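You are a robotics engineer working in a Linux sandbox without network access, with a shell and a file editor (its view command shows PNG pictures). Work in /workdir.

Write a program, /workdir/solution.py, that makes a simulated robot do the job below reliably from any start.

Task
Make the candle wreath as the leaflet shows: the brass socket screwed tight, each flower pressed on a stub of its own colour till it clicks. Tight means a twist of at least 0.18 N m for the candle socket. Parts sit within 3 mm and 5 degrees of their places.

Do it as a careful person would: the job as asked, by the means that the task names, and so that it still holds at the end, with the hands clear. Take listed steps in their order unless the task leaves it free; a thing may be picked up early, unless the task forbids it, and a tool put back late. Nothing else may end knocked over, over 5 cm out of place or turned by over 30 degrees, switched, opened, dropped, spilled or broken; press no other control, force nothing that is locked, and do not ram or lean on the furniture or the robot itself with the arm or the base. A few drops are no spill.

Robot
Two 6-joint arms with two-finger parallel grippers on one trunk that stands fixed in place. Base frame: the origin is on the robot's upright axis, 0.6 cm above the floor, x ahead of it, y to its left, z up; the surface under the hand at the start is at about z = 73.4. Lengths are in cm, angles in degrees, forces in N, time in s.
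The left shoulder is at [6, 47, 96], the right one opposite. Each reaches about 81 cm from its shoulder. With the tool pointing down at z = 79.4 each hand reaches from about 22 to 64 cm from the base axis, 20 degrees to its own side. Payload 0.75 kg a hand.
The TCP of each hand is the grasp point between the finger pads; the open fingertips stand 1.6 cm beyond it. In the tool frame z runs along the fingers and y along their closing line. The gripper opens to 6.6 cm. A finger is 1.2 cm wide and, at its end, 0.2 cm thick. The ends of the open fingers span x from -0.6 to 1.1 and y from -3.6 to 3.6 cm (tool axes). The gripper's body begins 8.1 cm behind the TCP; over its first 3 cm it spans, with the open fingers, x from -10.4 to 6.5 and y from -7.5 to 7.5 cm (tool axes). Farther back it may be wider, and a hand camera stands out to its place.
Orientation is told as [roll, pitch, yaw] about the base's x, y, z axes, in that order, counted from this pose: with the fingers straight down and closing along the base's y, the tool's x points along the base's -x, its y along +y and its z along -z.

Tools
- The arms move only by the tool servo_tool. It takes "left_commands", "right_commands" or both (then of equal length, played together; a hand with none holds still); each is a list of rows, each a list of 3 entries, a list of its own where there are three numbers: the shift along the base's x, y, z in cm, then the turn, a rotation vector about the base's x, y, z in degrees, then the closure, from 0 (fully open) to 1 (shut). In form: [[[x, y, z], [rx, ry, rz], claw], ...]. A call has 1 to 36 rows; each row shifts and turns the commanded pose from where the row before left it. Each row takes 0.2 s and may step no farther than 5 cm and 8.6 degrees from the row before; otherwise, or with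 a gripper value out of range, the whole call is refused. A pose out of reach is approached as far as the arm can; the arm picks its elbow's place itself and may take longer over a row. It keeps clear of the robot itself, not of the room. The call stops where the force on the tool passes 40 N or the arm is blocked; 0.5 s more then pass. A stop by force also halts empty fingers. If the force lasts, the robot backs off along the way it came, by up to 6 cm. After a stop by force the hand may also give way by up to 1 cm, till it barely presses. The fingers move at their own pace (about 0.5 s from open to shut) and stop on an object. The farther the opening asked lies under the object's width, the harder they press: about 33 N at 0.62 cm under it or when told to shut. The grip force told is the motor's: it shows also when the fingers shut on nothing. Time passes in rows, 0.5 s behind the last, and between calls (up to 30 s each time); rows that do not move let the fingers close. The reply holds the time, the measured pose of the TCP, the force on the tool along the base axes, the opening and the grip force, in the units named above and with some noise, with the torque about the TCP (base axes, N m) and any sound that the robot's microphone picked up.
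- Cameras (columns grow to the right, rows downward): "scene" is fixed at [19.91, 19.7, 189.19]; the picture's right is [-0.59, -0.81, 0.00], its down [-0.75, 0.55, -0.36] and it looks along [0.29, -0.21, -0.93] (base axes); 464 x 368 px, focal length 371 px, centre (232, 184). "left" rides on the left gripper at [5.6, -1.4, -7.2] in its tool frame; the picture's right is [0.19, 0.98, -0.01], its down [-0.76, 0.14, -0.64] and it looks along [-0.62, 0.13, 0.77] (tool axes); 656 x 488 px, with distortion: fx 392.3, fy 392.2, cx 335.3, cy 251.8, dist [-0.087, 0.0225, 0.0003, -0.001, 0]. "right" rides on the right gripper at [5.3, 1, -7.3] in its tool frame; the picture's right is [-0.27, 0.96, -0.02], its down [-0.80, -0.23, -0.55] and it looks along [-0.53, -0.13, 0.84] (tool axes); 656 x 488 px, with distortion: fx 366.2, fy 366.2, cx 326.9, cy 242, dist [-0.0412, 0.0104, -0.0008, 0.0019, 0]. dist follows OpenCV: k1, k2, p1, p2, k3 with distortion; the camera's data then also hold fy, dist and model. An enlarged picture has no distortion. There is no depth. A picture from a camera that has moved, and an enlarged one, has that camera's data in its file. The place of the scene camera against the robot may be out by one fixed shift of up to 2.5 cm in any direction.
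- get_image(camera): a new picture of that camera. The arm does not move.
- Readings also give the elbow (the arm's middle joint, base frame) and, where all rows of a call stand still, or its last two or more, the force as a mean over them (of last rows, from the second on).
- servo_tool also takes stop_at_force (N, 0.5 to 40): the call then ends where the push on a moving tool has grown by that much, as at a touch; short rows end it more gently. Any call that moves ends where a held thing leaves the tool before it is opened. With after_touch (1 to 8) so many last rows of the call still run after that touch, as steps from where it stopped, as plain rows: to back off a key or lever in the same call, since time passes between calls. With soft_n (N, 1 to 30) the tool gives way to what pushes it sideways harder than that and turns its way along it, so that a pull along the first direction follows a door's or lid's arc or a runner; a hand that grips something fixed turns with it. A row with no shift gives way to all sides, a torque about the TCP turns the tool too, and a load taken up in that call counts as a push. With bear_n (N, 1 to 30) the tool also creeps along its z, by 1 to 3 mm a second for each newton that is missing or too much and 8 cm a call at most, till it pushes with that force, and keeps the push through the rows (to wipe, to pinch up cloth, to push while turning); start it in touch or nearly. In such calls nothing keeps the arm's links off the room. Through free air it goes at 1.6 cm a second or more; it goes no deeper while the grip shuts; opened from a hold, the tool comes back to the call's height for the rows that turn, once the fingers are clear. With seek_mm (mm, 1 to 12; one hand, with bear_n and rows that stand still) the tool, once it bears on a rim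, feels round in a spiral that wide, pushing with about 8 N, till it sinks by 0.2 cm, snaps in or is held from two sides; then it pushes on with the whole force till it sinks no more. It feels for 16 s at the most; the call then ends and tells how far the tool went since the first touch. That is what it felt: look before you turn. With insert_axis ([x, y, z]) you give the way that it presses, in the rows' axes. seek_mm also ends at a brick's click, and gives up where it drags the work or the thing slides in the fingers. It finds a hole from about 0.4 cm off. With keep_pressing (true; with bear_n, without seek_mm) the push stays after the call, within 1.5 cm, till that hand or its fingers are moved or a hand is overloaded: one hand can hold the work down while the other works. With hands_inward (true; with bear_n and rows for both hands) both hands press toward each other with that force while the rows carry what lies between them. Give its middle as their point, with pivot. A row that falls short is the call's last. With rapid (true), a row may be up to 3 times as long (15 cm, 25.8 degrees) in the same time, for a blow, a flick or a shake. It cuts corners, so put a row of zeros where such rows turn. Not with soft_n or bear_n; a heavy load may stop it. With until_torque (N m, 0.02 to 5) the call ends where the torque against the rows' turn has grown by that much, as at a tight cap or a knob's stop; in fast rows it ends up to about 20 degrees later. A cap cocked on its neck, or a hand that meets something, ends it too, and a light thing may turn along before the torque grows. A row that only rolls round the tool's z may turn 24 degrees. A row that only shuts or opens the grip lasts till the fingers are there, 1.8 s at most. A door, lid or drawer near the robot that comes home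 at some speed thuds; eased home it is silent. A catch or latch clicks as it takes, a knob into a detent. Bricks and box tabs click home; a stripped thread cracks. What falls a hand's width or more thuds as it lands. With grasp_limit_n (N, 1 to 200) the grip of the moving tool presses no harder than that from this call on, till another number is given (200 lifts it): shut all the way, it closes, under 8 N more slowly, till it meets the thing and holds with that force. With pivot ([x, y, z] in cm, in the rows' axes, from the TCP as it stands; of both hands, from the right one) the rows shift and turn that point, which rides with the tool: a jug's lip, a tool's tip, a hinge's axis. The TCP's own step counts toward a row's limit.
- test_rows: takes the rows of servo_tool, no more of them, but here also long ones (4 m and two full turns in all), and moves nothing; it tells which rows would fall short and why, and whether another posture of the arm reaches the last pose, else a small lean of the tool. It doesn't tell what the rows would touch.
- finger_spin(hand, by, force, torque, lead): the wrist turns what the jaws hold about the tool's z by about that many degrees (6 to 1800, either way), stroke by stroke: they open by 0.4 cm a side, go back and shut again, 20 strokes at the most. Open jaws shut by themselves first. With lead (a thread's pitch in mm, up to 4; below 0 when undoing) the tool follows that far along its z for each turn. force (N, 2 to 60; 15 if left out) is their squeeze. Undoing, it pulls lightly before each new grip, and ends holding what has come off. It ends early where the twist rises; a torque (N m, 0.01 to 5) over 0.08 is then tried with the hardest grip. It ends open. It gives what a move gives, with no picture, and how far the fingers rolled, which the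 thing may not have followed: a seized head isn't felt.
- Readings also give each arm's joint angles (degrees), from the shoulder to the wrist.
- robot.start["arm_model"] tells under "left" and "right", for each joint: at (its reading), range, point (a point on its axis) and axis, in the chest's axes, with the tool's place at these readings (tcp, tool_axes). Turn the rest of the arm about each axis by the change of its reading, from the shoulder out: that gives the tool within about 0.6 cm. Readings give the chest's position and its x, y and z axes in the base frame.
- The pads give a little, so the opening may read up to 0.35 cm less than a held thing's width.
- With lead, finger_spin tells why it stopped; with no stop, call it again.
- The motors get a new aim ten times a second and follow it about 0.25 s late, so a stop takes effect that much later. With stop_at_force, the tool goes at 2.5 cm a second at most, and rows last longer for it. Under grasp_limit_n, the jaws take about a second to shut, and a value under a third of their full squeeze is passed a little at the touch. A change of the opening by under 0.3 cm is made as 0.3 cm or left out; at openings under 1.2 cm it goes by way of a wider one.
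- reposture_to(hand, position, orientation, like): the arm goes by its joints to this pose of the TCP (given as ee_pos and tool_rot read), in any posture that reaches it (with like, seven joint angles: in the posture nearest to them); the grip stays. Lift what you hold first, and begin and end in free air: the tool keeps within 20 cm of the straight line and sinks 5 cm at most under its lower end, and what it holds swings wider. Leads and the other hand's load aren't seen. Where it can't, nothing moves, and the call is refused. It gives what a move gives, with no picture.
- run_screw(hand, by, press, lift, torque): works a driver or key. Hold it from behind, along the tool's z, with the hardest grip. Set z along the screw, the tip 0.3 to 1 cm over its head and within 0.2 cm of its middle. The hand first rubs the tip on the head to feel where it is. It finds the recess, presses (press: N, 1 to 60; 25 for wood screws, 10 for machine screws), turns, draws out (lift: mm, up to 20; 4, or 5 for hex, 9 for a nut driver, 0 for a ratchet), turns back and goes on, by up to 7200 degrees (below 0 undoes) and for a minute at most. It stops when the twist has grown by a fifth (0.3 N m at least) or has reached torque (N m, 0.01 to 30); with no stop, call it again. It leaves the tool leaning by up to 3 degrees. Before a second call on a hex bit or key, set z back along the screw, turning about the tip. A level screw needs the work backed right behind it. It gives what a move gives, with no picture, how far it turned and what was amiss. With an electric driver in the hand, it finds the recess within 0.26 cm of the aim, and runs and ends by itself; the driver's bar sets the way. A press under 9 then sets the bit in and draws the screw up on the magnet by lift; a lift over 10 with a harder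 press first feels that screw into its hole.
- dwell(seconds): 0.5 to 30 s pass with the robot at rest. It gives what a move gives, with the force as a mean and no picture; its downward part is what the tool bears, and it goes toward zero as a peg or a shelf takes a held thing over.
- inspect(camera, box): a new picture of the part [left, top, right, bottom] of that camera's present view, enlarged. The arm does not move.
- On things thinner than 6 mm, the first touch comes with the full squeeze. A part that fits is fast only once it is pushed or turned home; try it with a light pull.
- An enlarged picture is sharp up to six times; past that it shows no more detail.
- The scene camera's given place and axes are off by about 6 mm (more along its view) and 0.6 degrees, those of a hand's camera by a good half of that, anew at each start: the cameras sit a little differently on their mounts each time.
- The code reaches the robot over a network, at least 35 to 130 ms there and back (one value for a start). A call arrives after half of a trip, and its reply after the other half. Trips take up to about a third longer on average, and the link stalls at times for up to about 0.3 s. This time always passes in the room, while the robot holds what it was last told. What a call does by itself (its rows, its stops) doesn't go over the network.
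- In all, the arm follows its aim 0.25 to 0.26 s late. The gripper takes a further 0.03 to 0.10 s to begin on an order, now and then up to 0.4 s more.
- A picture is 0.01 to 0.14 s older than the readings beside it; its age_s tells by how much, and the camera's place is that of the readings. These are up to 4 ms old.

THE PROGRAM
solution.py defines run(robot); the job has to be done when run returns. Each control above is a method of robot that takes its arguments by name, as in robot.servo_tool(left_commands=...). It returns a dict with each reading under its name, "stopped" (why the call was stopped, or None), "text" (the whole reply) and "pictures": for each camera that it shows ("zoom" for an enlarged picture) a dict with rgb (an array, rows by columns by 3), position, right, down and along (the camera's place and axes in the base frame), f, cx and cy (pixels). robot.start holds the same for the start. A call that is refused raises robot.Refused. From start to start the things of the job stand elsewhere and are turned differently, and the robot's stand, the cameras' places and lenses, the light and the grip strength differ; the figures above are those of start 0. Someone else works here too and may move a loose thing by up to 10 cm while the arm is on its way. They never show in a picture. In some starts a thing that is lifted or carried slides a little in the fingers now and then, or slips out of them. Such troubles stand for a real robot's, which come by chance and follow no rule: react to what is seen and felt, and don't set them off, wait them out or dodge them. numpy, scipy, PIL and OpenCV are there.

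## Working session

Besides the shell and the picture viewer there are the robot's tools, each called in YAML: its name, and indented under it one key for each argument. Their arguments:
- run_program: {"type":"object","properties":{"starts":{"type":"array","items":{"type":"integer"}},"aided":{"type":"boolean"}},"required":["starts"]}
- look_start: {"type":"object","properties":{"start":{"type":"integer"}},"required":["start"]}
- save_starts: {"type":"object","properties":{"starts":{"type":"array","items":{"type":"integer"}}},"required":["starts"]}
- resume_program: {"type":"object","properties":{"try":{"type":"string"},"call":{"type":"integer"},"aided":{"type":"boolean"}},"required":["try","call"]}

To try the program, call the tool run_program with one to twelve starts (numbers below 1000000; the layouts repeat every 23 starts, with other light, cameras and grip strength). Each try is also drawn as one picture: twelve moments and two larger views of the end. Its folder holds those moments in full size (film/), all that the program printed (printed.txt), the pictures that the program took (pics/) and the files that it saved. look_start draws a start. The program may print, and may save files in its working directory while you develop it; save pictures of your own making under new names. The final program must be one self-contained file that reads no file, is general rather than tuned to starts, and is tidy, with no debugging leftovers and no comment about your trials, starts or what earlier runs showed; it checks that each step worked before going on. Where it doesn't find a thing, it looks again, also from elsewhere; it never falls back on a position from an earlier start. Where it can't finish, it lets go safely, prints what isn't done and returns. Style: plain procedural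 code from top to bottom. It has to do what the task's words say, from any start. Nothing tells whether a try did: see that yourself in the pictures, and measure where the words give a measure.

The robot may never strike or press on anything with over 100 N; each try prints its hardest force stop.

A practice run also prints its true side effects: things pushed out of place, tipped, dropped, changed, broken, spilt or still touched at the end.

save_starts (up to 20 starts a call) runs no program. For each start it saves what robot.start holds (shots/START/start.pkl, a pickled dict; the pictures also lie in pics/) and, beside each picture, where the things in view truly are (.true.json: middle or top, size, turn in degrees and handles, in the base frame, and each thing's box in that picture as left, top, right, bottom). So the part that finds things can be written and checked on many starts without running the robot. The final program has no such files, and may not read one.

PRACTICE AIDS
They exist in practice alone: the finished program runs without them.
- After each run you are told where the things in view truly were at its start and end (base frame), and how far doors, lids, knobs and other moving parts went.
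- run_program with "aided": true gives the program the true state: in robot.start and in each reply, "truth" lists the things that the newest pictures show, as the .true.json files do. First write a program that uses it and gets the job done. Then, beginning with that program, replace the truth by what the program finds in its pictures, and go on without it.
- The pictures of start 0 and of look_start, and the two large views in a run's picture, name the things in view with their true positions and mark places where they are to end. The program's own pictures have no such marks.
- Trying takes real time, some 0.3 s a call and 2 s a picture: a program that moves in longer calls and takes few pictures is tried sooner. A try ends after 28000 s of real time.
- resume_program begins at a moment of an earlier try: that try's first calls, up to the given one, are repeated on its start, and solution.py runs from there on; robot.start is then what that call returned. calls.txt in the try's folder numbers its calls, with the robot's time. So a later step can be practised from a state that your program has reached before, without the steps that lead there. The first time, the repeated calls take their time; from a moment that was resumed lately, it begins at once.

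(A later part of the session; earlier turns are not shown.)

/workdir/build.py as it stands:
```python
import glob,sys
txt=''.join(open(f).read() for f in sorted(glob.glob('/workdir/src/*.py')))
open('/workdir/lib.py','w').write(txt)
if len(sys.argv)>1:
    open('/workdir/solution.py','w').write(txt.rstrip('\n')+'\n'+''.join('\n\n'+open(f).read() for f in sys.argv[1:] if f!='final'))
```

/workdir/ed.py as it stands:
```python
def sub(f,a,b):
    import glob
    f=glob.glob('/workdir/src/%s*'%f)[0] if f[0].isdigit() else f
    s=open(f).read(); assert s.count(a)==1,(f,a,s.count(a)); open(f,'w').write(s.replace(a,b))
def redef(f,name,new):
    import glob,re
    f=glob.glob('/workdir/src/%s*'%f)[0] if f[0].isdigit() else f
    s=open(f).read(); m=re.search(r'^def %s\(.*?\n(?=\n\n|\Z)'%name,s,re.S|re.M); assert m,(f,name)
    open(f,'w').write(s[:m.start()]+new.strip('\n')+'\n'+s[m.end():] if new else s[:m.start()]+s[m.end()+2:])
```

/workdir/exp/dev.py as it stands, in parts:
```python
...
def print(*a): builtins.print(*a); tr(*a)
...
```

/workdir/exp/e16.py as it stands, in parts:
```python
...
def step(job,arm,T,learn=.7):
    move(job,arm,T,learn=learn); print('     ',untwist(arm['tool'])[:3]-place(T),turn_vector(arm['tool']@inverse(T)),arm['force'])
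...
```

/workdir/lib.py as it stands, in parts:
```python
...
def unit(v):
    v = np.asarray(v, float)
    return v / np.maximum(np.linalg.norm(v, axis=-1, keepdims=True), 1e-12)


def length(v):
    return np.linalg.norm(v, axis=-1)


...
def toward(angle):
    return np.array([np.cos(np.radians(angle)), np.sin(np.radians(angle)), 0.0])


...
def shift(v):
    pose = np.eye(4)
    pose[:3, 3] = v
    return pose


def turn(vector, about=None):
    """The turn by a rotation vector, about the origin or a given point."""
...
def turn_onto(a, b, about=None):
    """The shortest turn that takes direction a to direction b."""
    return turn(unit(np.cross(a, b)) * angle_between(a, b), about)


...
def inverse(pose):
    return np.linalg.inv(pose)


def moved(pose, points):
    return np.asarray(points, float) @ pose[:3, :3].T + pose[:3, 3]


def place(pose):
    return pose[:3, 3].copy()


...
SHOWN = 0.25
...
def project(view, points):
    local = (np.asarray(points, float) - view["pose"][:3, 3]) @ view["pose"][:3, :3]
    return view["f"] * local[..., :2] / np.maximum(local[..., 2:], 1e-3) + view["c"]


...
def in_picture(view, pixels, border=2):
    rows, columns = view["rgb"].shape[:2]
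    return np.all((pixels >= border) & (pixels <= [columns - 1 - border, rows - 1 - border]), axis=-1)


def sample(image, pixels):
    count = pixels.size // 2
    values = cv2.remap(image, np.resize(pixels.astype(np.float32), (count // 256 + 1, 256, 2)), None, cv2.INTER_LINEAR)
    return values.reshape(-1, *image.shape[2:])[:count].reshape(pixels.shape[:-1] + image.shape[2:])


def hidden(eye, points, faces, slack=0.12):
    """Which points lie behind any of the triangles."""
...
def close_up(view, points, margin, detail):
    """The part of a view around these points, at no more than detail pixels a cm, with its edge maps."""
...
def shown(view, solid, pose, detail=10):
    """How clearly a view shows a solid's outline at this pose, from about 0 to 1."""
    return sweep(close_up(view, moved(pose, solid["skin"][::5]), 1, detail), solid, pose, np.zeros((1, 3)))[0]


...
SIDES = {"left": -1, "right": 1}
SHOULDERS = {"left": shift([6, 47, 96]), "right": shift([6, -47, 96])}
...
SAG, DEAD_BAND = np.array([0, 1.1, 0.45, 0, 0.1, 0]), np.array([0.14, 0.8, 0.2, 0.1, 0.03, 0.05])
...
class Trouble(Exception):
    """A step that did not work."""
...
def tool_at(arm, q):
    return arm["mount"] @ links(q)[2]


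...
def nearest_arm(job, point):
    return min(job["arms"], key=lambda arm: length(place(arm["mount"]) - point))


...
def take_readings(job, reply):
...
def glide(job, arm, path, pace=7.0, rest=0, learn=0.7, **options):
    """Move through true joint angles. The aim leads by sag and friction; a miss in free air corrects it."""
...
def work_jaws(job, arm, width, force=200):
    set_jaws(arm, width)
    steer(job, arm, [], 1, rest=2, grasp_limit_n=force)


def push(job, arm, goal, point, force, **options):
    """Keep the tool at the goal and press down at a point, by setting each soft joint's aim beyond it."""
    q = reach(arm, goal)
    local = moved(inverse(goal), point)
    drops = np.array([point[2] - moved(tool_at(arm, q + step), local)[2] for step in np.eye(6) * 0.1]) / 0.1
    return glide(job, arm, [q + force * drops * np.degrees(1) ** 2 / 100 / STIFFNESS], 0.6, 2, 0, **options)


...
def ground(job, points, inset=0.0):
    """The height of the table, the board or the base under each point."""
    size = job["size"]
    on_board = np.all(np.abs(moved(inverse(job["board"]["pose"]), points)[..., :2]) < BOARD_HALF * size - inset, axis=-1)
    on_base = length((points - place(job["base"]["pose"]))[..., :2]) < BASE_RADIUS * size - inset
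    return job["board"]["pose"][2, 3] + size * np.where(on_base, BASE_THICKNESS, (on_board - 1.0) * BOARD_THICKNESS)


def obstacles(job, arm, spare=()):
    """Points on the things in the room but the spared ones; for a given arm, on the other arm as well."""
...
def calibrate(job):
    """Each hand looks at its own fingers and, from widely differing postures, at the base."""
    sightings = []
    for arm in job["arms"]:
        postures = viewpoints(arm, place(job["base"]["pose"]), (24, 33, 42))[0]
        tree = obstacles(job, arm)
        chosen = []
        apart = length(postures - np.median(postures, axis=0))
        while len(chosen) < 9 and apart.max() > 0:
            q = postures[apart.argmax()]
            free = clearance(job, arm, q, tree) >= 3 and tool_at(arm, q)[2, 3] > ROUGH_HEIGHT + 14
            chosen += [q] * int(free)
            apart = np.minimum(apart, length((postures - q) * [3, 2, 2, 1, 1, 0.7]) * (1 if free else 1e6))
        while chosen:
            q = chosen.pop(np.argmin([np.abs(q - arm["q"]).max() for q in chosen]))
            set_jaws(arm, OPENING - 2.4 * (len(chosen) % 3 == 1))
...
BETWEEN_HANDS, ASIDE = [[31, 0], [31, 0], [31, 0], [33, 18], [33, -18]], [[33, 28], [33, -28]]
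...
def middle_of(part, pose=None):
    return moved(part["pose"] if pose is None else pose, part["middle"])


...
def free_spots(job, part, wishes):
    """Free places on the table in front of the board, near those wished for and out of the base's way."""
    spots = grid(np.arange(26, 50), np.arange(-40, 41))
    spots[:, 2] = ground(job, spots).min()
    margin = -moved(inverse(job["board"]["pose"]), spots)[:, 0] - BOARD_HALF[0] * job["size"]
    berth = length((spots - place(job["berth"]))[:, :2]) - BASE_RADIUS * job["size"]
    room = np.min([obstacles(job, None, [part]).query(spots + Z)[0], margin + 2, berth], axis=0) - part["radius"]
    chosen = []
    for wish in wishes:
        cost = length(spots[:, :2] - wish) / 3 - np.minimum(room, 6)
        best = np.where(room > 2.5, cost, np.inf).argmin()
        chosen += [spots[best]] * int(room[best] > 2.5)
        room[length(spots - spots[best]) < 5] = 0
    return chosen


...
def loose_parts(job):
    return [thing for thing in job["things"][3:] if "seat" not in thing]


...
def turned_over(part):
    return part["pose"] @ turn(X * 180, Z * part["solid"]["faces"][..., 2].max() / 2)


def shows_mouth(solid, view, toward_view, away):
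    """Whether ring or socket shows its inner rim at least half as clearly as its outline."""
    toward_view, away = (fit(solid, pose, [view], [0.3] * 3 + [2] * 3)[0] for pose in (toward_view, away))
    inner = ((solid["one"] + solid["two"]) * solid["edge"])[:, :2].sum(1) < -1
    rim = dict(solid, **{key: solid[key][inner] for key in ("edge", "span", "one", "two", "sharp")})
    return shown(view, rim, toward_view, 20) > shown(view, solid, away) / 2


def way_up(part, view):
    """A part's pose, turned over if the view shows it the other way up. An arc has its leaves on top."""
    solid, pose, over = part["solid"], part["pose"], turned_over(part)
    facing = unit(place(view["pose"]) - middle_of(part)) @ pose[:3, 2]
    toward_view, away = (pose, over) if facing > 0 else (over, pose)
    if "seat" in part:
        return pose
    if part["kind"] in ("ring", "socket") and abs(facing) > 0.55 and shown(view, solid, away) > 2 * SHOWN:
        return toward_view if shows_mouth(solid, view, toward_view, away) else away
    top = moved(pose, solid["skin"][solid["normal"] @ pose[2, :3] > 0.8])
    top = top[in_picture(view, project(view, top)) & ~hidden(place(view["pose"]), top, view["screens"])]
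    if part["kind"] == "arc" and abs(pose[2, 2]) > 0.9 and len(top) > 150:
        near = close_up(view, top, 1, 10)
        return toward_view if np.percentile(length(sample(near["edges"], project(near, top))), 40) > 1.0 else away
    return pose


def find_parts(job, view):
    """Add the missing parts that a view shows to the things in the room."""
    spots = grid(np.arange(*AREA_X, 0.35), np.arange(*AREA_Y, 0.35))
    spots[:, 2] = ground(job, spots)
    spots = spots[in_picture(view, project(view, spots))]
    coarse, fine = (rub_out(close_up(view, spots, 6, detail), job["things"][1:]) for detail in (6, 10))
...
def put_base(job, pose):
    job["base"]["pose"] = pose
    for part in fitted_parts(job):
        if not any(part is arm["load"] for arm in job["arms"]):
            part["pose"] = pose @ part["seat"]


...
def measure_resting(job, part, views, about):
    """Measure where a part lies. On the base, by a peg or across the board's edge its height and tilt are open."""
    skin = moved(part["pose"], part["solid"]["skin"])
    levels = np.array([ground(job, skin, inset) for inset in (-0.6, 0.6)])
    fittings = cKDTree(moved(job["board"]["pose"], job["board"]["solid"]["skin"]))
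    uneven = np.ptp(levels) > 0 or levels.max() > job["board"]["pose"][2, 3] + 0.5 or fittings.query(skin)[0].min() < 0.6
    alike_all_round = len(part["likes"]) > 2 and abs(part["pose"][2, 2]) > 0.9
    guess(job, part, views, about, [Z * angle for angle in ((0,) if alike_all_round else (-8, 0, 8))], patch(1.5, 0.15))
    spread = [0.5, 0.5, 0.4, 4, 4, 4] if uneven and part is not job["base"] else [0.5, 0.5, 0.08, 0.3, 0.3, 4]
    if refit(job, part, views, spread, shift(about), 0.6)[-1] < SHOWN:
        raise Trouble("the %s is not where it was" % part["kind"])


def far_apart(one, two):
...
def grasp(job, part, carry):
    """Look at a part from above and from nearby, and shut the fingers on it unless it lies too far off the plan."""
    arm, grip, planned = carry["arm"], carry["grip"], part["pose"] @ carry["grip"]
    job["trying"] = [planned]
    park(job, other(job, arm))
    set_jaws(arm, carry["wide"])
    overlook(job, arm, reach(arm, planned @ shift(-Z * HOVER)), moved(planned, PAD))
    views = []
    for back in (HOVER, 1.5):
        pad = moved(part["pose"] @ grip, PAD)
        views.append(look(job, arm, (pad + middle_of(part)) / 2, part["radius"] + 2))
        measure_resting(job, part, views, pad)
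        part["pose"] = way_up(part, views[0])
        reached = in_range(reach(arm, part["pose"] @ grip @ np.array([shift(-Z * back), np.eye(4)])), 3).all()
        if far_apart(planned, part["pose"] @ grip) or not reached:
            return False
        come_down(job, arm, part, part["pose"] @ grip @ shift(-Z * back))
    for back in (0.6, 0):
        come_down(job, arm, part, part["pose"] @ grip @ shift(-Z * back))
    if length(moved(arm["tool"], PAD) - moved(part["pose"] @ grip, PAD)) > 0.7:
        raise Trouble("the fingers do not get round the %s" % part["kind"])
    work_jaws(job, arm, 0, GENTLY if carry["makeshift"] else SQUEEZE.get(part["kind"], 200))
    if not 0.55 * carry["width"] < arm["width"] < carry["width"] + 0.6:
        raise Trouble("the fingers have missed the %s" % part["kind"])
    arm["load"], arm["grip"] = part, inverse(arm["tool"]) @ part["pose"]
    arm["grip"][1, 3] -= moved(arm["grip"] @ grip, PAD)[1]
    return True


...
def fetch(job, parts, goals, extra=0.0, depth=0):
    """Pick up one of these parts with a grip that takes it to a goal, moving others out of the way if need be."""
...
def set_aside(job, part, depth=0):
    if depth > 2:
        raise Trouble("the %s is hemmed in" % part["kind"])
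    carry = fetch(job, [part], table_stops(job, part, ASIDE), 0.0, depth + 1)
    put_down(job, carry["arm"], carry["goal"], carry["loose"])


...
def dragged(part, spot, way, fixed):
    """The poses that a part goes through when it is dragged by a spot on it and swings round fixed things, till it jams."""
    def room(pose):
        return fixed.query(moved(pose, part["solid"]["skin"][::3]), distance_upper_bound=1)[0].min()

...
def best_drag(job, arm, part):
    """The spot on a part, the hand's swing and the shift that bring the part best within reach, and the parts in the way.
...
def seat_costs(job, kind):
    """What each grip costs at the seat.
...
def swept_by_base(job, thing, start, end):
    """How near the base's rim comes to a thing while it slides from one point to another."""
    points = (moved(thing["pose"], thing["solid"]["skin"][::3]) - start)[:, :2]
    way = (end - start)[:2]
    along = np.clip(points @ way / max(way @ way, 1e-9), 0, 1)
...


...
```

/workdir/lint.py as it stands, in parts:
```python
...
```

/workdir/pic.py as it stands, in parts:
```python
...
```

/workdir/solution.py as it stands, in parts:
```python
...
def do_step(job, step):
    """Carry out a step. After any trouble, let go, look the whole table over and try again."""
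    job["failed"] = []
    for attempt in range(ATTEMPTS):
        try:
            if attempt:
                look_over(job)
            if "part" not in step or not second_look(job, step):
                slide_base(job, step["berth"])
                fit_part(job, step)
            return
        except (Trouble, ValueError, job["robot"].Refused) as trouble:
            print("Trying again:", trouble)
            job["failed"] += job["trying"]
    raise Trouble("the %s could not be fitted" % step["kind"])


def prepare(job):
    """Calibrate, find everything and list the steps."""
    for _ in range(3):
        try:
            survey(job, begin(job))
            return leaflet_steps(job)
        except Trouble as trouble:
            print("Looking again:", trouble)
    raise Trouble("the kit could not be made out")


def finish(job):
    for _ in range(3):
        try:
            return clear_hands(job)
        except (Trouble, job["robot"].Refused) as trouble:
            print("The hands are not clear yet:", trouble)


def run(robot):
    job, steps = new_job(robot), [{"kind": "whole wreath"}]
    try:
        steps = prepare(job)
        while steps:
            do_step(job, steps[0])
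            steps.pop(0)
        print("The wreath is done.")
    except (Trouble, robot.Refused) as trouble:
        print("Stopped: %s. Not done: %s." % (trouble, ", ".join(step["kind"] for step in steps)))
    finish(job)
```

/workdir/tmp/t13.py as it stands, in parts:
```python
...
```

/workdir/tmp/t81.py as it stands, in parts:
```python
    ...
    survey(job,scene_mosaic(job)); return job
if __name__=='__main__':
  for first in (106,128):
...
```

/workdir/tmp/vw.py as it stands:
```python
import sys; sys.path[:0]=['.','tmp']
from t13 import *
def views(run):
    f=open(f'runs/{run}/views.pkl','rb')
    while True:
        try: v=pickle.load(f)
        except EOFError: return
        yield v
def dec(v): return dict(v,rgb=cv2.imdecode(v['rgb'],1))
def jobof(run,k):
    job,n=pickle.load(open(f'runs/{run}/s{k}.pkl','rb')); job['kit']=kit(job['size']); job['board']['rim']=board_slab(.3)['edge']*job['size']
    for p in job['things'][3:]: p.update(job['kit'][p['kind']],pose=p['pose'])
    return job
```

```bash
cd /workdir && cat > tmp/e1.py <<'E'
import sys; sys.path.insert(0,'.')
from ed import *
redef('62','way_up','''def way_up(part, view):
    """A part's pose, turned over if the view shows it the other way up. An arc has its leaves on top.

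    From afar, glare can hide the mouth of ring or socket, so they count as upright till they are seen from nearby.
    """
    solid, pose, over = part["solid"], part["pose"], turned_over(part)
    to_eye, brass = place(view["pose"]) - middle_of(part), part["kind"] in ("ring", "socket")
    facing = unit(to_eye) @ pose[:3, 2]
    toward_view, away = (pose, over) if facing > 0 else (over, pose)
    if "seat" in part:
        return pose
    if brass and length(to_eye) > 30 and abs(pose[2, 2]) > 0.9:
        return toward_view
    if brass and abs(facing) > 0.55 and shown(view, solid, away) > 2 * SHOWN:
        return toward_view if shows_mouth(solid, view, toward_view, away) else away
    top = moved(pose, solid["skin"][solid["normal"] @ pose[2, :3] > 0.8])
    top = top[in_picture(view, project(view, top)) & ~hidden(place(view["pose"]), top, view["screens"])]
    if part["kind"] == "arc" and abs(pose[2, 2]) > 0.9 and len(top) > 150:
        near = close_up(view, top, 1, 10)
        return toward_view if np.percentile(length(sample(near["edges"], project(near, top))), 40) > 1.0 else away
    return pose
''')
sub('60','''    """Free places on the table in front of the board, near those wished for and out of the base's way."""''',
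 '''    """Free places in front of the board, near those wished for, out of the base's way and not where the part has hindered."""''')
sub('60','''    chosen = []
    for wish in wishes:''','''    for spot in part.get("hindered", ()):
        room[length(spots - spot) < 10] = 0
    chosen = []
    for wish in wishes:''')
sub('70','''        raise Trouble("the %s is hemmed in" % part["kind"])
''','''        raise Trouble("the %s is hemmed in" % part["kind"])
    part.setdefault("hindered", []).append(middle_of(part))
''')
sub('70','''        raise Trouble("the %s is not where it was" % part["kind"])
''','''        raise Trouble("the %s is not where it was" % part["kind"])
    part["pose"] = way_up(part, views[0])
''')
sub('70','''        part["pose"] = way_up(part, views[0])
        reached''','''        reached''')
E
python3 tmp/e1.py; python3 build.py; python3 lint.py; grep -n "measure_resting" src/*.py; python3 tmp/t81.py; ls runs/04[06]_start*/s16.pkl | tr '\n' ' '
```

```text
unused ['run']
long [] lines 2173
src/70_handling.py:28:def measure_resting(job, part, views, about):
src/70_handling.py:69:        measure_resting(job, part, views, pad)
src/70_handling.py:321:    measure_resting(job, part, [look(job, arm, middle_of(part), part["radius"] + 2)], middle_of(part))
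look_around [] []
[26.068 21.864 73.227] 0.9973366550566037 0.7160028795292906 base [44.219  7.282 75.483] 469 46.737087627793485
8.67264963912534 [('left', array([-49.,  26., 122.,  -7.,  38.,   2.]))] 2.4521307945251465
8.67264963912534 [('left', array([-49.,  26., 122.,  -7.,  38.,   2.]))] 2.4474663734436035
look_around [] []
[28.47  24.851 73.082] 0.9999999991646222 0.9965272511464451 base [44.22   7.282 75.483] 459 42.948599609031355
8.604344002296278 [('left', array([-45.,  26., 121.,   0.,  40.,   1.]))] 2.555884599685669
8.604344002296278 [('left', array([-45.,  26., 121.,   0.,  40.,   1.]))] 2.4753308296203613
runs/040_start12/s16.pkl runs/040_start13/s16.pkl runs/040_start14/s16.pkl runs/040_start15/s16.pkl runs/040_start16/s16.pkl runs/040_start17/s16.pkl runs/040_start18/s16.pkl runs/040_start19/s16.pkl runs/040_start20/s16.pkl runs/040_start21/s16.pkl runs/040_start22/s16.pkl runs/046_start111/s16.pkl runs/046_start112/s16.pkl runs/046_start114/s16.pkl runs/046_start115/s16.pkl runs/046_start116/s16.pkl runs/046_start117/s16.pkl runs/046_start118/s16.pkl runs/046_start119/s16.pkl runs/046_start120/s16.pkl runs/046_start121/s16.pkl runs/046_start122/s16.pkl runs/046_start174/s16.pkl 
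```

```bash
cd /workdir && cat > tmp/t83.py <<'E'
# offline: displaced parts, ideal execution
import os; os.environ['OMP_NUM_THREADS']=os.environ['OPENBLAS_NUM_THREADS']='1'
import sys,glob,traceback; sys.path[:0]=['.','tmp']
from vw import *
cv2.setNumThreads(1)
runs=[f.split('/')[1] for f in sorted(glob.glob('runs/04[06]_start*/s16.pkl'))]
class Moved(Exception): pass
def displace(job,part,rng):
    tree=obstacles(job,None,[part])
    for _ in range(200):
        pose=shift(toward(rng.uniform(0,360))*rng.uniform(5,10))@turn(Z*rng.uniform(-25,25),middle_of(part))@part['pose']
        if abs(pose[2,2])>.9: pose=turn_onto(pose[:3,2]*np.sign(pose[2,2]),Z,middle_of(part,pose))@pose
        skin=moved(pose,part['solid']['skin']); g=ground(job,skin)
        if np.ptp(g)>0 or g.max()>job['board']['pose'][2,3]+.5: continue
        pose=shift(Z*(g.max()-skin[:,2].min()))@pose; skin=moved(pose,part['solid']['skin'])
        m=middle_of(part,pose)
        if tree.query(skin)[0].min()>.6 and m[0]>23 and moved(inverse(job['board']['pose']),m)[0]<24: part['pose']=pose; return
def trial(seed):
    rng=np.random.default_rng(seed); run=runs[seed%len(runs)]; k=rng.choice([0,0,1,1,2,3,4,5,5,14,14,9,13,15,16]); when=rng.integers(0,2)
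    job=jobof(run,k); job['failed']=[]; step=job['steps'][0]; log=[]; count=[0]
    for p in loose_parts(job):
        if swept_by_base(job,p,place(job['base']['pose']),place(step['berth']))<.8 and length(place(job['base']['pose'])-place(step['berth']))>2:
            s=min(free_spots(job,p,ASIDE),key=lambda s:length(s-middle_of(p))); p['pose']=shift(s)@p['rests'][0]
    put_base(job,step['berth'])
    def approach(part):
        count[0]+=1
        if count[0]==when+1: displace(job,part,rng); log.append('MOVE %s%s'%(part['kind'][:2],middle_of(part)[:2].round().astype(int))); raise Moved
    def pick(job,part,carry): approach(part); carry['arm']['held']=part; log.append('pick '+part['kind'][:2]); return True
    def put(job,arm,pose,opening): arm['held']['pose']=pose; log.append('put%s'%middle_of(arm['held'])[:2].round().astype(int))
    def drag(job,part,depth):
        arm=nearest_arm(job,middle_of(part)); spot,swing,way,itw=best_drag(job,arm,part)
        for e in itw: L.set_aside(job,e,depth)
        approach(part); fixed=obstacles(job,None,loose_parts(job)); skin=moved(part['pose'],part['solid']['skin'])
        if ground(job,skin,.5).max()<job['board']['pose'][2,3]-.5: fixed=cKDTree(np.r_[fixed.data,moved(job['board']['pose'],job['board']['rim'])])
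        P=dragged(part,spot,unit(way),fixed); part['pose']=P[min(len(P)-1,int(length(way)/.4+.5))]; log.append('drag%s'%middle_of(part)[:2].round().astype(int)); return True
    L.pick_up,L.put_down,L.draw_nearer,L.find_again=pick,put,drag,lambda job,p:p
    t=time.time(); res='FAIL'
    for att in range(3):
        try:
            L.fetch(job,[p for p in loose_parts(job) if p['kind']==step['kind']],[(job['base']['pose']@step['seat'],step['lift'],0)],seat_costs(job,step['kind']))
            if count[0]<=when: when=count[0]; log.pop(); continue
            res='ok'; break
        except Moved: pass
        except (Trouble,ValueError) as e: log.append('TROUBLE %s'%e)
    print(seed,res,run,k,'%.0fs'%(time.time()-t),', '.join(log),flush=True)
if __name__=='__main__':
    for s in eval(sys.argv[1]):
        try: trial(s)
        except Exception: print(s,'CRASH',traceback.format_exc()[-400:],flush=True)
E
nohup python3 tmp/t83.py "range(0,400,2)" > tmp/mc0.txt 2>&1 &
nohup python3 tmp/t83.py "range(1,400,2)" > tmp/mc1.txt 2>&1 &
sleep 570; cat tmp/mc?.txt | wc -l; cat tmp/mc?.txt | grep -v " ok " | cut -c1-330
```

```text
400
16 FAIL 046_start117 5 2s pick pi, put[33 28], MOVE ar[76 13], TROUBLE no hand gets at the arc, TROUBLE no hand gets at the arc
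50 FAIL 040_start16 9 1s MOVE pi[77 20], TROUBLE no hand gets at the pink flower
338 FAIL 046_start117 5 2s pick pi, put[33 28], MOVE ar[77 13], TROUBLE no hand gets at the arc, TROUBLE no hand gets at the arc
257 FAIL 040_start16 9 1s MOVE pi[77 20], TROUBLE no hand gets at the pink flower
369 FAIL 040_start13 9 4s pick ye, put[33 28], MOVE pi[82 29], TROUBLE no hand gets at the pink flower, TROUBLE no hand gets at the pink flower
```

```bash
cd /workdir && cat tmp/mc?.txt | awk -F, '{print NF}' | sort -n | uniq -c | tr '\n' ';'; echo; cat tmp/mc?.txt | grep " ok " | awk -F, 'NF>9 || /TROUBLE/' | cut -c1-420; grep -c MOVE tmp/mc?.txt
```

```text
    264 2;     20 3;     80 4;     15 5;     15 6;      3 7;      2 8;      1 15;
129 ok 046_start115 5 13s MOVE ar[ 74 -31], drag[ 73 -33], drag[ 73 -35], drag[ 73 -35], drag[ 73 -33], drag[ 73 -34], drag[ 73 -36], drag[ 73 -35], drag[ 73 -34], drag[ 73 -35], drag[ 73 -35], drag[ 73 -34], drag[ 72 -33], TROUBLE the arc cannot be brought into a fit grip, pick ar
tmp/mc0.txt:200
tmp/mc1.txt:200
```

```bash
cd /workdir && cat > tmp/t84.py <<'E'
import sys,glob,os,re; sys.path[:0]=['.','tmp']
from vw import *
out=[]
for f in sorted(glob.glob('runs/04[06]*/trace.txt')+glob.glob('runs/037*/trace.txt')):
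    run=f.split('/')[1]; ns=[int(n) for n in re.findall(r'#(\d+) draw_nearer arc',open(f).read())]
    if not ns: continue
    job=jobof(run,0)
    for n,hand,v,things,arms in views(run):
        if ns and ns[0]<n<=ns[0]+4:
            ns.pop(0); v=dec(v); arcs=[dict(job['kit']['arc'],pose=t[1]) for t in things if t[0]=='arc']
            p=min(arcs,key=lambda p:length(middle_of(p)-place(v['pose'])))
            if length(middle_of(p)-place(v['pose']))>25: continue
            out.append('%s:%d'%(run[-3:],np.allclose(way_up(p,v),p['pose'])))
        while ns and n>ns[0]+4: ns.pop(0)
print(' '.join(out))
E
python3 tmp/t84.py
```

```text
t30:1 t46:1 t47:1 t47:1 t48:1 t49:1 t56:1 t57:1 t57:1 t15:1 t17:1 t18:1 t19:1 t20:1 t21:0 t21:0 t21:1 t21:0 t21:0 t21:0 t21:1 t21:0 t21:0 t21:1 111:1 112:1 112:1 112:1 112:1 112:1 115:1 115:1 116:1 116:1 117:1 118:1 119:1 121:1 122:1 122:1
```

```bash
cd /workdir && n=$(grep -o "#[0-9]* draw_nearer arc" runs/040_start21/trace.txt | tr -d '#' | awk '{printf "%d:%d ", $1+1,$1+4}'); python3 pic.py 040_start21 5 $n
```

```text
(no output)
```

View /workdir/tmp/a.png

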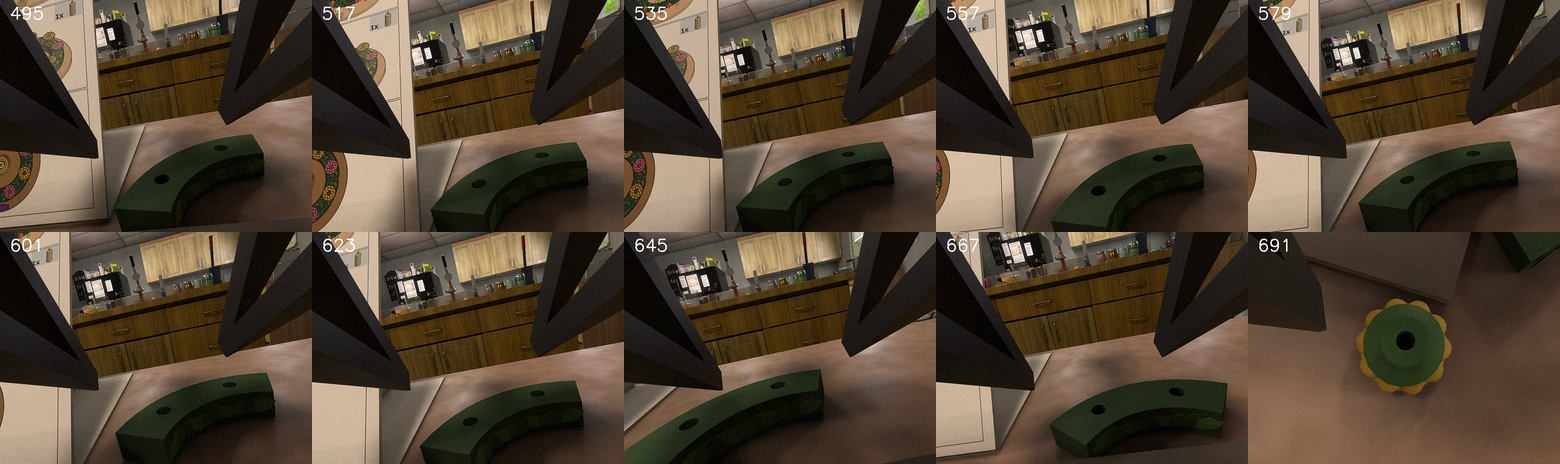

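```bash
cd /workdir && cat > exp/spike.py <<'E'
def run(robot):
    arms=[{"hand":h,"mount":SHOULDERS[h],"zero":np.zeros(6),"way":np.zeros(6),"claw":1.0,"load":None} for h in SIDES]
    job={"robot":robot,"arms":arms,"heard":""}; take_readings(job,robot.start); arm=arms[0]; arm["aim"]=arm["read"]-SAG
    q0=arm["q"].copy(); out=[]
    def go(angle,force,tag,**o):
        goal=tool_at(arm,np.r_[q0[:5],arm["q"][5]+angle]); goal[:3,3]=place(arm["tool"])
        push(job,arm,goal,moved(goal,Z*3.4),force,**o)
        s=job["reply"]["stopped"] or ""
        if "limit" in s: print(k,tag,s[:110],arm["q"][5].round(1))
    for k in range(60):
        go(-30,11,"undo"); go(45,11,"stroke",until_torque=0.15); r=arm["q"][5]
        for i in range(3):
            r+=2; go(r-arm["q"][5],8,"step%d"%i)
        if k%5==0: out.append("%.0f/%.2f/%.2f"%(arm["q"][5],arm["twist"],arm["tool"][2,3]))
        if arm["q"][5]>135:
            glide(job,arm,[arm["q"]],learn=0); work_jaws(job,arm,4.0)
            for _ in range(3): glide(job,arm,[np.r_[q0[:5],-60]],rest=1)
            work_jaws(job,arm,0)
    print(" ".join(out),job["heard"][:200])
E
python3 build.py exp/spike.py
```

```text
(no output)
```

resume_program:
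  try: "048_start231"
  call: 255

```text
start 231: the program ran to its end; ended at 970 s after 324 calls; force stops 0; side effects: wreath base is still touched; picture: runs/054_start231/film.png
truly, at the start (base frame, cm): leafy arc middle [77.5, 39.7, 76.8], turned 103.0 degrees; leafy arc middle [74.2, 22.3, 76.8], turned -48.0 degrees; leafy arc middle [69.0, -11.7, 76.8], turned -46.0 degrees; leafy arc middle [70.7, -34.1, 76.8], turned 9.0 degrees; brass drip ring middle [36.4, 25.5, 75.3], turned -32.0 degrees; battery candle middle [44.9, 0.9, 78.6], turned -93.0 degrees; clear chimney middle [47.2, -33.5, 80.9], turned 58.0 degrees; purple bow middle [60.1, 50.3, 76.4], turned -80.0 degrees; pink silk flower middle [51.8, 44.2, 77.3], turned 20.0 degrees; yellow silk flower middle [59.5, 27.0, 77.3], turned 175.0 degrees; pink silk flower middle [47.7, 22.5, 76.2], turned 173.0 degrees; yellow silk flower middle [48.3, -8.7, 77.3], turned -46.0 degrees; pink silk flower middle [52.9, -21.0, 77.3], turned 162.0 degrees; yellow silk flower middle [57.5, -38.7, 76.2], turned 171.0 degrees; pink silk flower middle [72.7, 52.2, 76.2], turned -10.0 degrees; yellow silk flower middle [44.9, -28.1, 77.3], turned 56.0 degrees
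truly, at the end (base frame, cm): leafy arc middle [77.5, 39.7, 76.8], turned 103.0 degrees; leafy arc middle [74.2, 22.3, 76.8], turned -48.0 degrees; leafy arc middle [69.0, -11.7, 76.8], turned -46.0 degrees; leafy arc middle [70.7, -34.1, 76.8], turned 9.0 degrees; brass drip ring middle [46.0, 20.0, 77.9], turned -106.0 degrees; battery candle middle [44.9, 0.9, 78.6], turned -93.0 degrees; clear chimney middle [47.2, -33.5, 80.9], turned 58.0 degrees; purple bow middle [60.1, 50.3, 76.4], turned -80.0 degrees; pink silk flower middle [51.8, 44.2, 77.3], turned 20.0 degrees; yellow silk flower middle [59.2, 33.5, 77.3], turned -167.0 degrees; yellow silk flower middle [48.3, -8.7, 77.3], turned -46.0 degrees; pink silk flower middle [52.9, -21.0, 77.3], turned 162.0 degrees; yellow silk flower middle [57.5, -38.7, 76.2], turned 171.0 degrees; pink silk flower middle [72.7, 52.2, 76.2], turned -10.0 degrees; yellow silk flower middle [44.9, -28.1, 77.3], turned 56.0 degrees; candle socket middle [46.0, 20.0, 79.3], turned -86.0 degrees
120/0.47/81.00 -15/0.04/79.10 113/0.03/85.99 -4/-0.01/81.28 87/0.03/79.05 -15/0.05/79.12 99/0.09/79.08 1/0.09/79.10 -33/0.13/79.10 -40/0.20/79.08 -34/0.12/79.08 -34/0.17/79.06
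```

```bash
cd /workdir && cat > exp/spike.py <<'E'
def run(robot):
    arms=[{"hand":h,"mount":SHOULDERS[h],"zero":np.zeros(6),"way":np.zeros(6),"claw":1.0,"load":None} for h in SIDES]
    job={"robot":robot,"arms":arms,"heard":""}; take_readings(job,robot.start); arm=arms[0]; arm["aim"]=arm["read"]-SAG
    q0=arm["q"].copy(); out=[]
    def go(angle,force,tag,**o):
        goal=tool_at(arm,np.r_[q0[:5],arm["q"][5]+angle])
        push(job,arm,goal,moved(goal,Z*3.4),force,**o)
        s=job["reply"]["stopped"] or ""
        if "limit" in s: print(k,tag,s[:110],arm["q"][5].round(1))
    for k in range(70):
        go(-20,11,"undo"); go(24,11,"stroke",until_torque=0.15); r=arm["q"][5]
        for i in range(3):
            r+=2; go(r-arm["q"][5],8,"step%d"%i)
            if arm["twist"]>.3: break
        if k%4==0: out.append("%.0f/%.2f/%.2f/%.0f"%(arm["q"][5],arm["twist"],arm["tool"][2,3],arm["force"][2]))
        if arm["q"][5]>140 or arm["tool"][2,3]<80.6:
            glide(job,arm,[arm["q"]],learn=0); work_jaws(job,arm,4.0)
            for _ in range(3): glide(job,arm,[np.r_[q0[:5],-60+k]],rest=1)
            work_jaws(job,arm,0)
    print(" ".join(out),job["heard"][:200])
E
python3 build.py exp/spike.py
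```

```text
(no output)
```

resume_program:
  try: "048_start231"
  call: 255

```text
start 231: the program ran to its end; ended at 1279 s after 642 calls; force stops 0; side effects: the hand isn't clear of wreath dish; picture: runs/055_start231/film.png
truly, at the start (base frame, cm): leafy arc middle [77.5, 39.7, 76.8], turned 103.0 degrees; leafy arc middle [74.2, 22.3, 76.8], turned -48.0 degrees; leafy arc middle [69.0, -11.7, 76.8], turned -46.0 degrees; leafy arc middle [70.7, -34.1, 76.8], turned 9.0 degrees; brass drip ring middle [36.4, 25.5, 75.3], turned -32.0 degrees; battery candle middle [44.9, 0.9, 78.6], turned -93.0 degrees; clear chimney middle [47.2, -33.5, 80.9], turned 58.0 degrees; purple bow middle [60.1, 50.3, 76.4], turned -80.0 degrees; pink silk flower middle [51.8, 44.2, 77.3], turned 20.0 degrees; yellow silk flower middle [59.5, 27.0, 77.3], turned 175.0 degrees; pink silk flower middle [47.7, 22.5, 76.2], turned 173.0 degrees; yellow silk flower middle [48.3, -8.7, 77.3], turned -46.0 degrees; pink silk flower middle [52.9, -21.0, 77.3], turned 162.0 degrees; yellow silk flower middle [57.5, -38.7, 76.2], turned 171.0 degrees; pink silk flower middle [72.7, 52.2, 76.2], turned -10.0 degrees; yellow silk flower middle [44.9, -28.1, 77.3], turned 56.0 degrees
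truly, at the end (base frame, cm): leafy arc middle [77.4, 39.7, 76.8], turned 103.0 degrees; leafy arc middle [74.2, 22.3, 76.8], turned -48.0 degrees; leafy arc middle [69.0, -11.7, 76.8], turned -46.0 degrees; leafy arc middle [70.7, -34.1, 76.8], turned 9.0 degrees; brass drip ring middle [54.1, 11.3, 78.0], turned -28.0 degrees; battery candle middle [44.7, 0.4, 78.6], turned -94.0 degrees; clear chimney middle [47.2, -33.5, 80.9], turned 58.0 degrees; purple bow middle [60.1, 50.3, 76.4], turned -80.0 degrees; pink silk flower middle [51.8, 44.2, 77.3], turned 20.0 degrees; yellow silk flower middle [59.5, 27.0, 77.3], turned 175.0 degrees; yellow silk flower middle [48.2, -8.7, 77.3], turned -46.0 degrees; pink silk flower middle [52.9, -21.0, 77.3], turned 162.0 degrees; yellow silk flower middle [57.5, -38.7, 76.2], turned 171.0 degrees; pink silk flower middle [72.7, 52.2, 76.2], turned -10.0 degrees; yellow silk flower middle [44.9, -28.1, 77.3], turned 56.0 degrees; candle socket middle [54.0, 11.3, 79.3], turned -23.0 degrees
118/0.39/81.00/16 125/0.11/80.32/9 -27/-0.01/80.83/0 20/0.00/81.21/1 71/-0.01/81.95/-1 115/0.01/82.49/1 -28/0.02/79.50/-3 -23/0.01/79.58/-3 -19/0.01/79.92/1 -16/-0.01/79.65/-3 -10/-0.03/79.71/1 -8/0.04/79.63/1 -3/0.01/79.93/1 2/0.04/79.82/1 4/0.05/79.63/-4 8/-0.02/79.79/-3 10/0.07/79.93/1 16/0.00/79.68/-3
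```

```bash
cd /workdir && cat > tmp/e1.py <<'E'
import sys; sys.path.insert(0,'.')
from ed import *
sub('90','''        except Trouble as trouble:
            print("Looking again:", trouble)''','''        except (Trouble, ValueError, job["robot"].Refused) as trouble:
            print("Looking again:", trouble)''')
sub('90','''        except (Trouble, job["robot"].Refused) as trouble:
            print("The hands''','''        except (Trouble, ValueError, job["robot"].Refused) as trouble:
            print("The hands''')
sub('90','''    except (Trouble, robot.Refused) as trouble:
        print("Stopped''','''    except Trouble as trouble:
        print("Stopped''')
E
python3 tmp/e1.py; python3 build.py final; python3 lint.py; diff tmp/final_047.py solution.py; cp solution.py tmp/final_056.py; rm -rf tmp/src_056; cp -r src tmp/src_056
```

```text
unused ['run']
long [] lines 2173
1149c1149
<     """Free places on the table in front of the board, near those wished for and out of the base's way."""
---
>     """Free places in front of the board, near those wished for, out of the base's way and not where the part has hindered."""
1154a1155,1156
>     for spot in part.get("hindered", ()):
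>         room[length(spots - spot) < 10] = 0
1297c1299,1302
<     """A part's pose, turned over if the view shows it the other way up. An arc has its leaves on top."""
---
>     """A part's pose, turned over if the view shows it the other way up. An arc has its leaves on top.
> 
>     From afar, glare can hide the mouth of ring or socket, so they count as upright till they are seen from nearby.
>     """
1299c1304,1305
<     facing = unit(place(view["pose"]) - middle_of(part)) @ pose[:3, 2]
---
>     to_eye, brass = place(view["pose"]) - middle_of(part), part["kind"] in ("ring", "socket")
>     facing = unit(to_eye) @ pose[:3, 2]
1303c1309,1311
<     if part["kind"] in ("ring", "socket") and abs(facing) > 0.55 and shown(view, solid, away) > 2 * SHOWN:
---
>     if brass and length(to_eye) > 30 and abs(pose[2, 2]) > 0.9:
>         return toward_view
>     if brass and abs(facing) > 0.55 and shown(view, solid, away) > 2 * SHOWN:
1514a1523
>     part["pose"] = way_up(part, views[0])
1545d1553
<         part["pose"] = way_up(part, views[0])
1697a1706
>     part.setdefault("hindered", []).append(middle_of(part))
2141c2150
<         except Trouble as trouble:
---
>         except (Trouble, ValueError, job["robot"].Refused) as trouble:
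2150c2159
<         except (Trouble, job["robot"].Refused) as trouble:
---
>         except (Trouble, ValueError, job["robot"].Refused) as trouble:
2162c2171
<     except (Trouble, robot.Refused) as trouble:
---
>     except Trouble as trouble:
```

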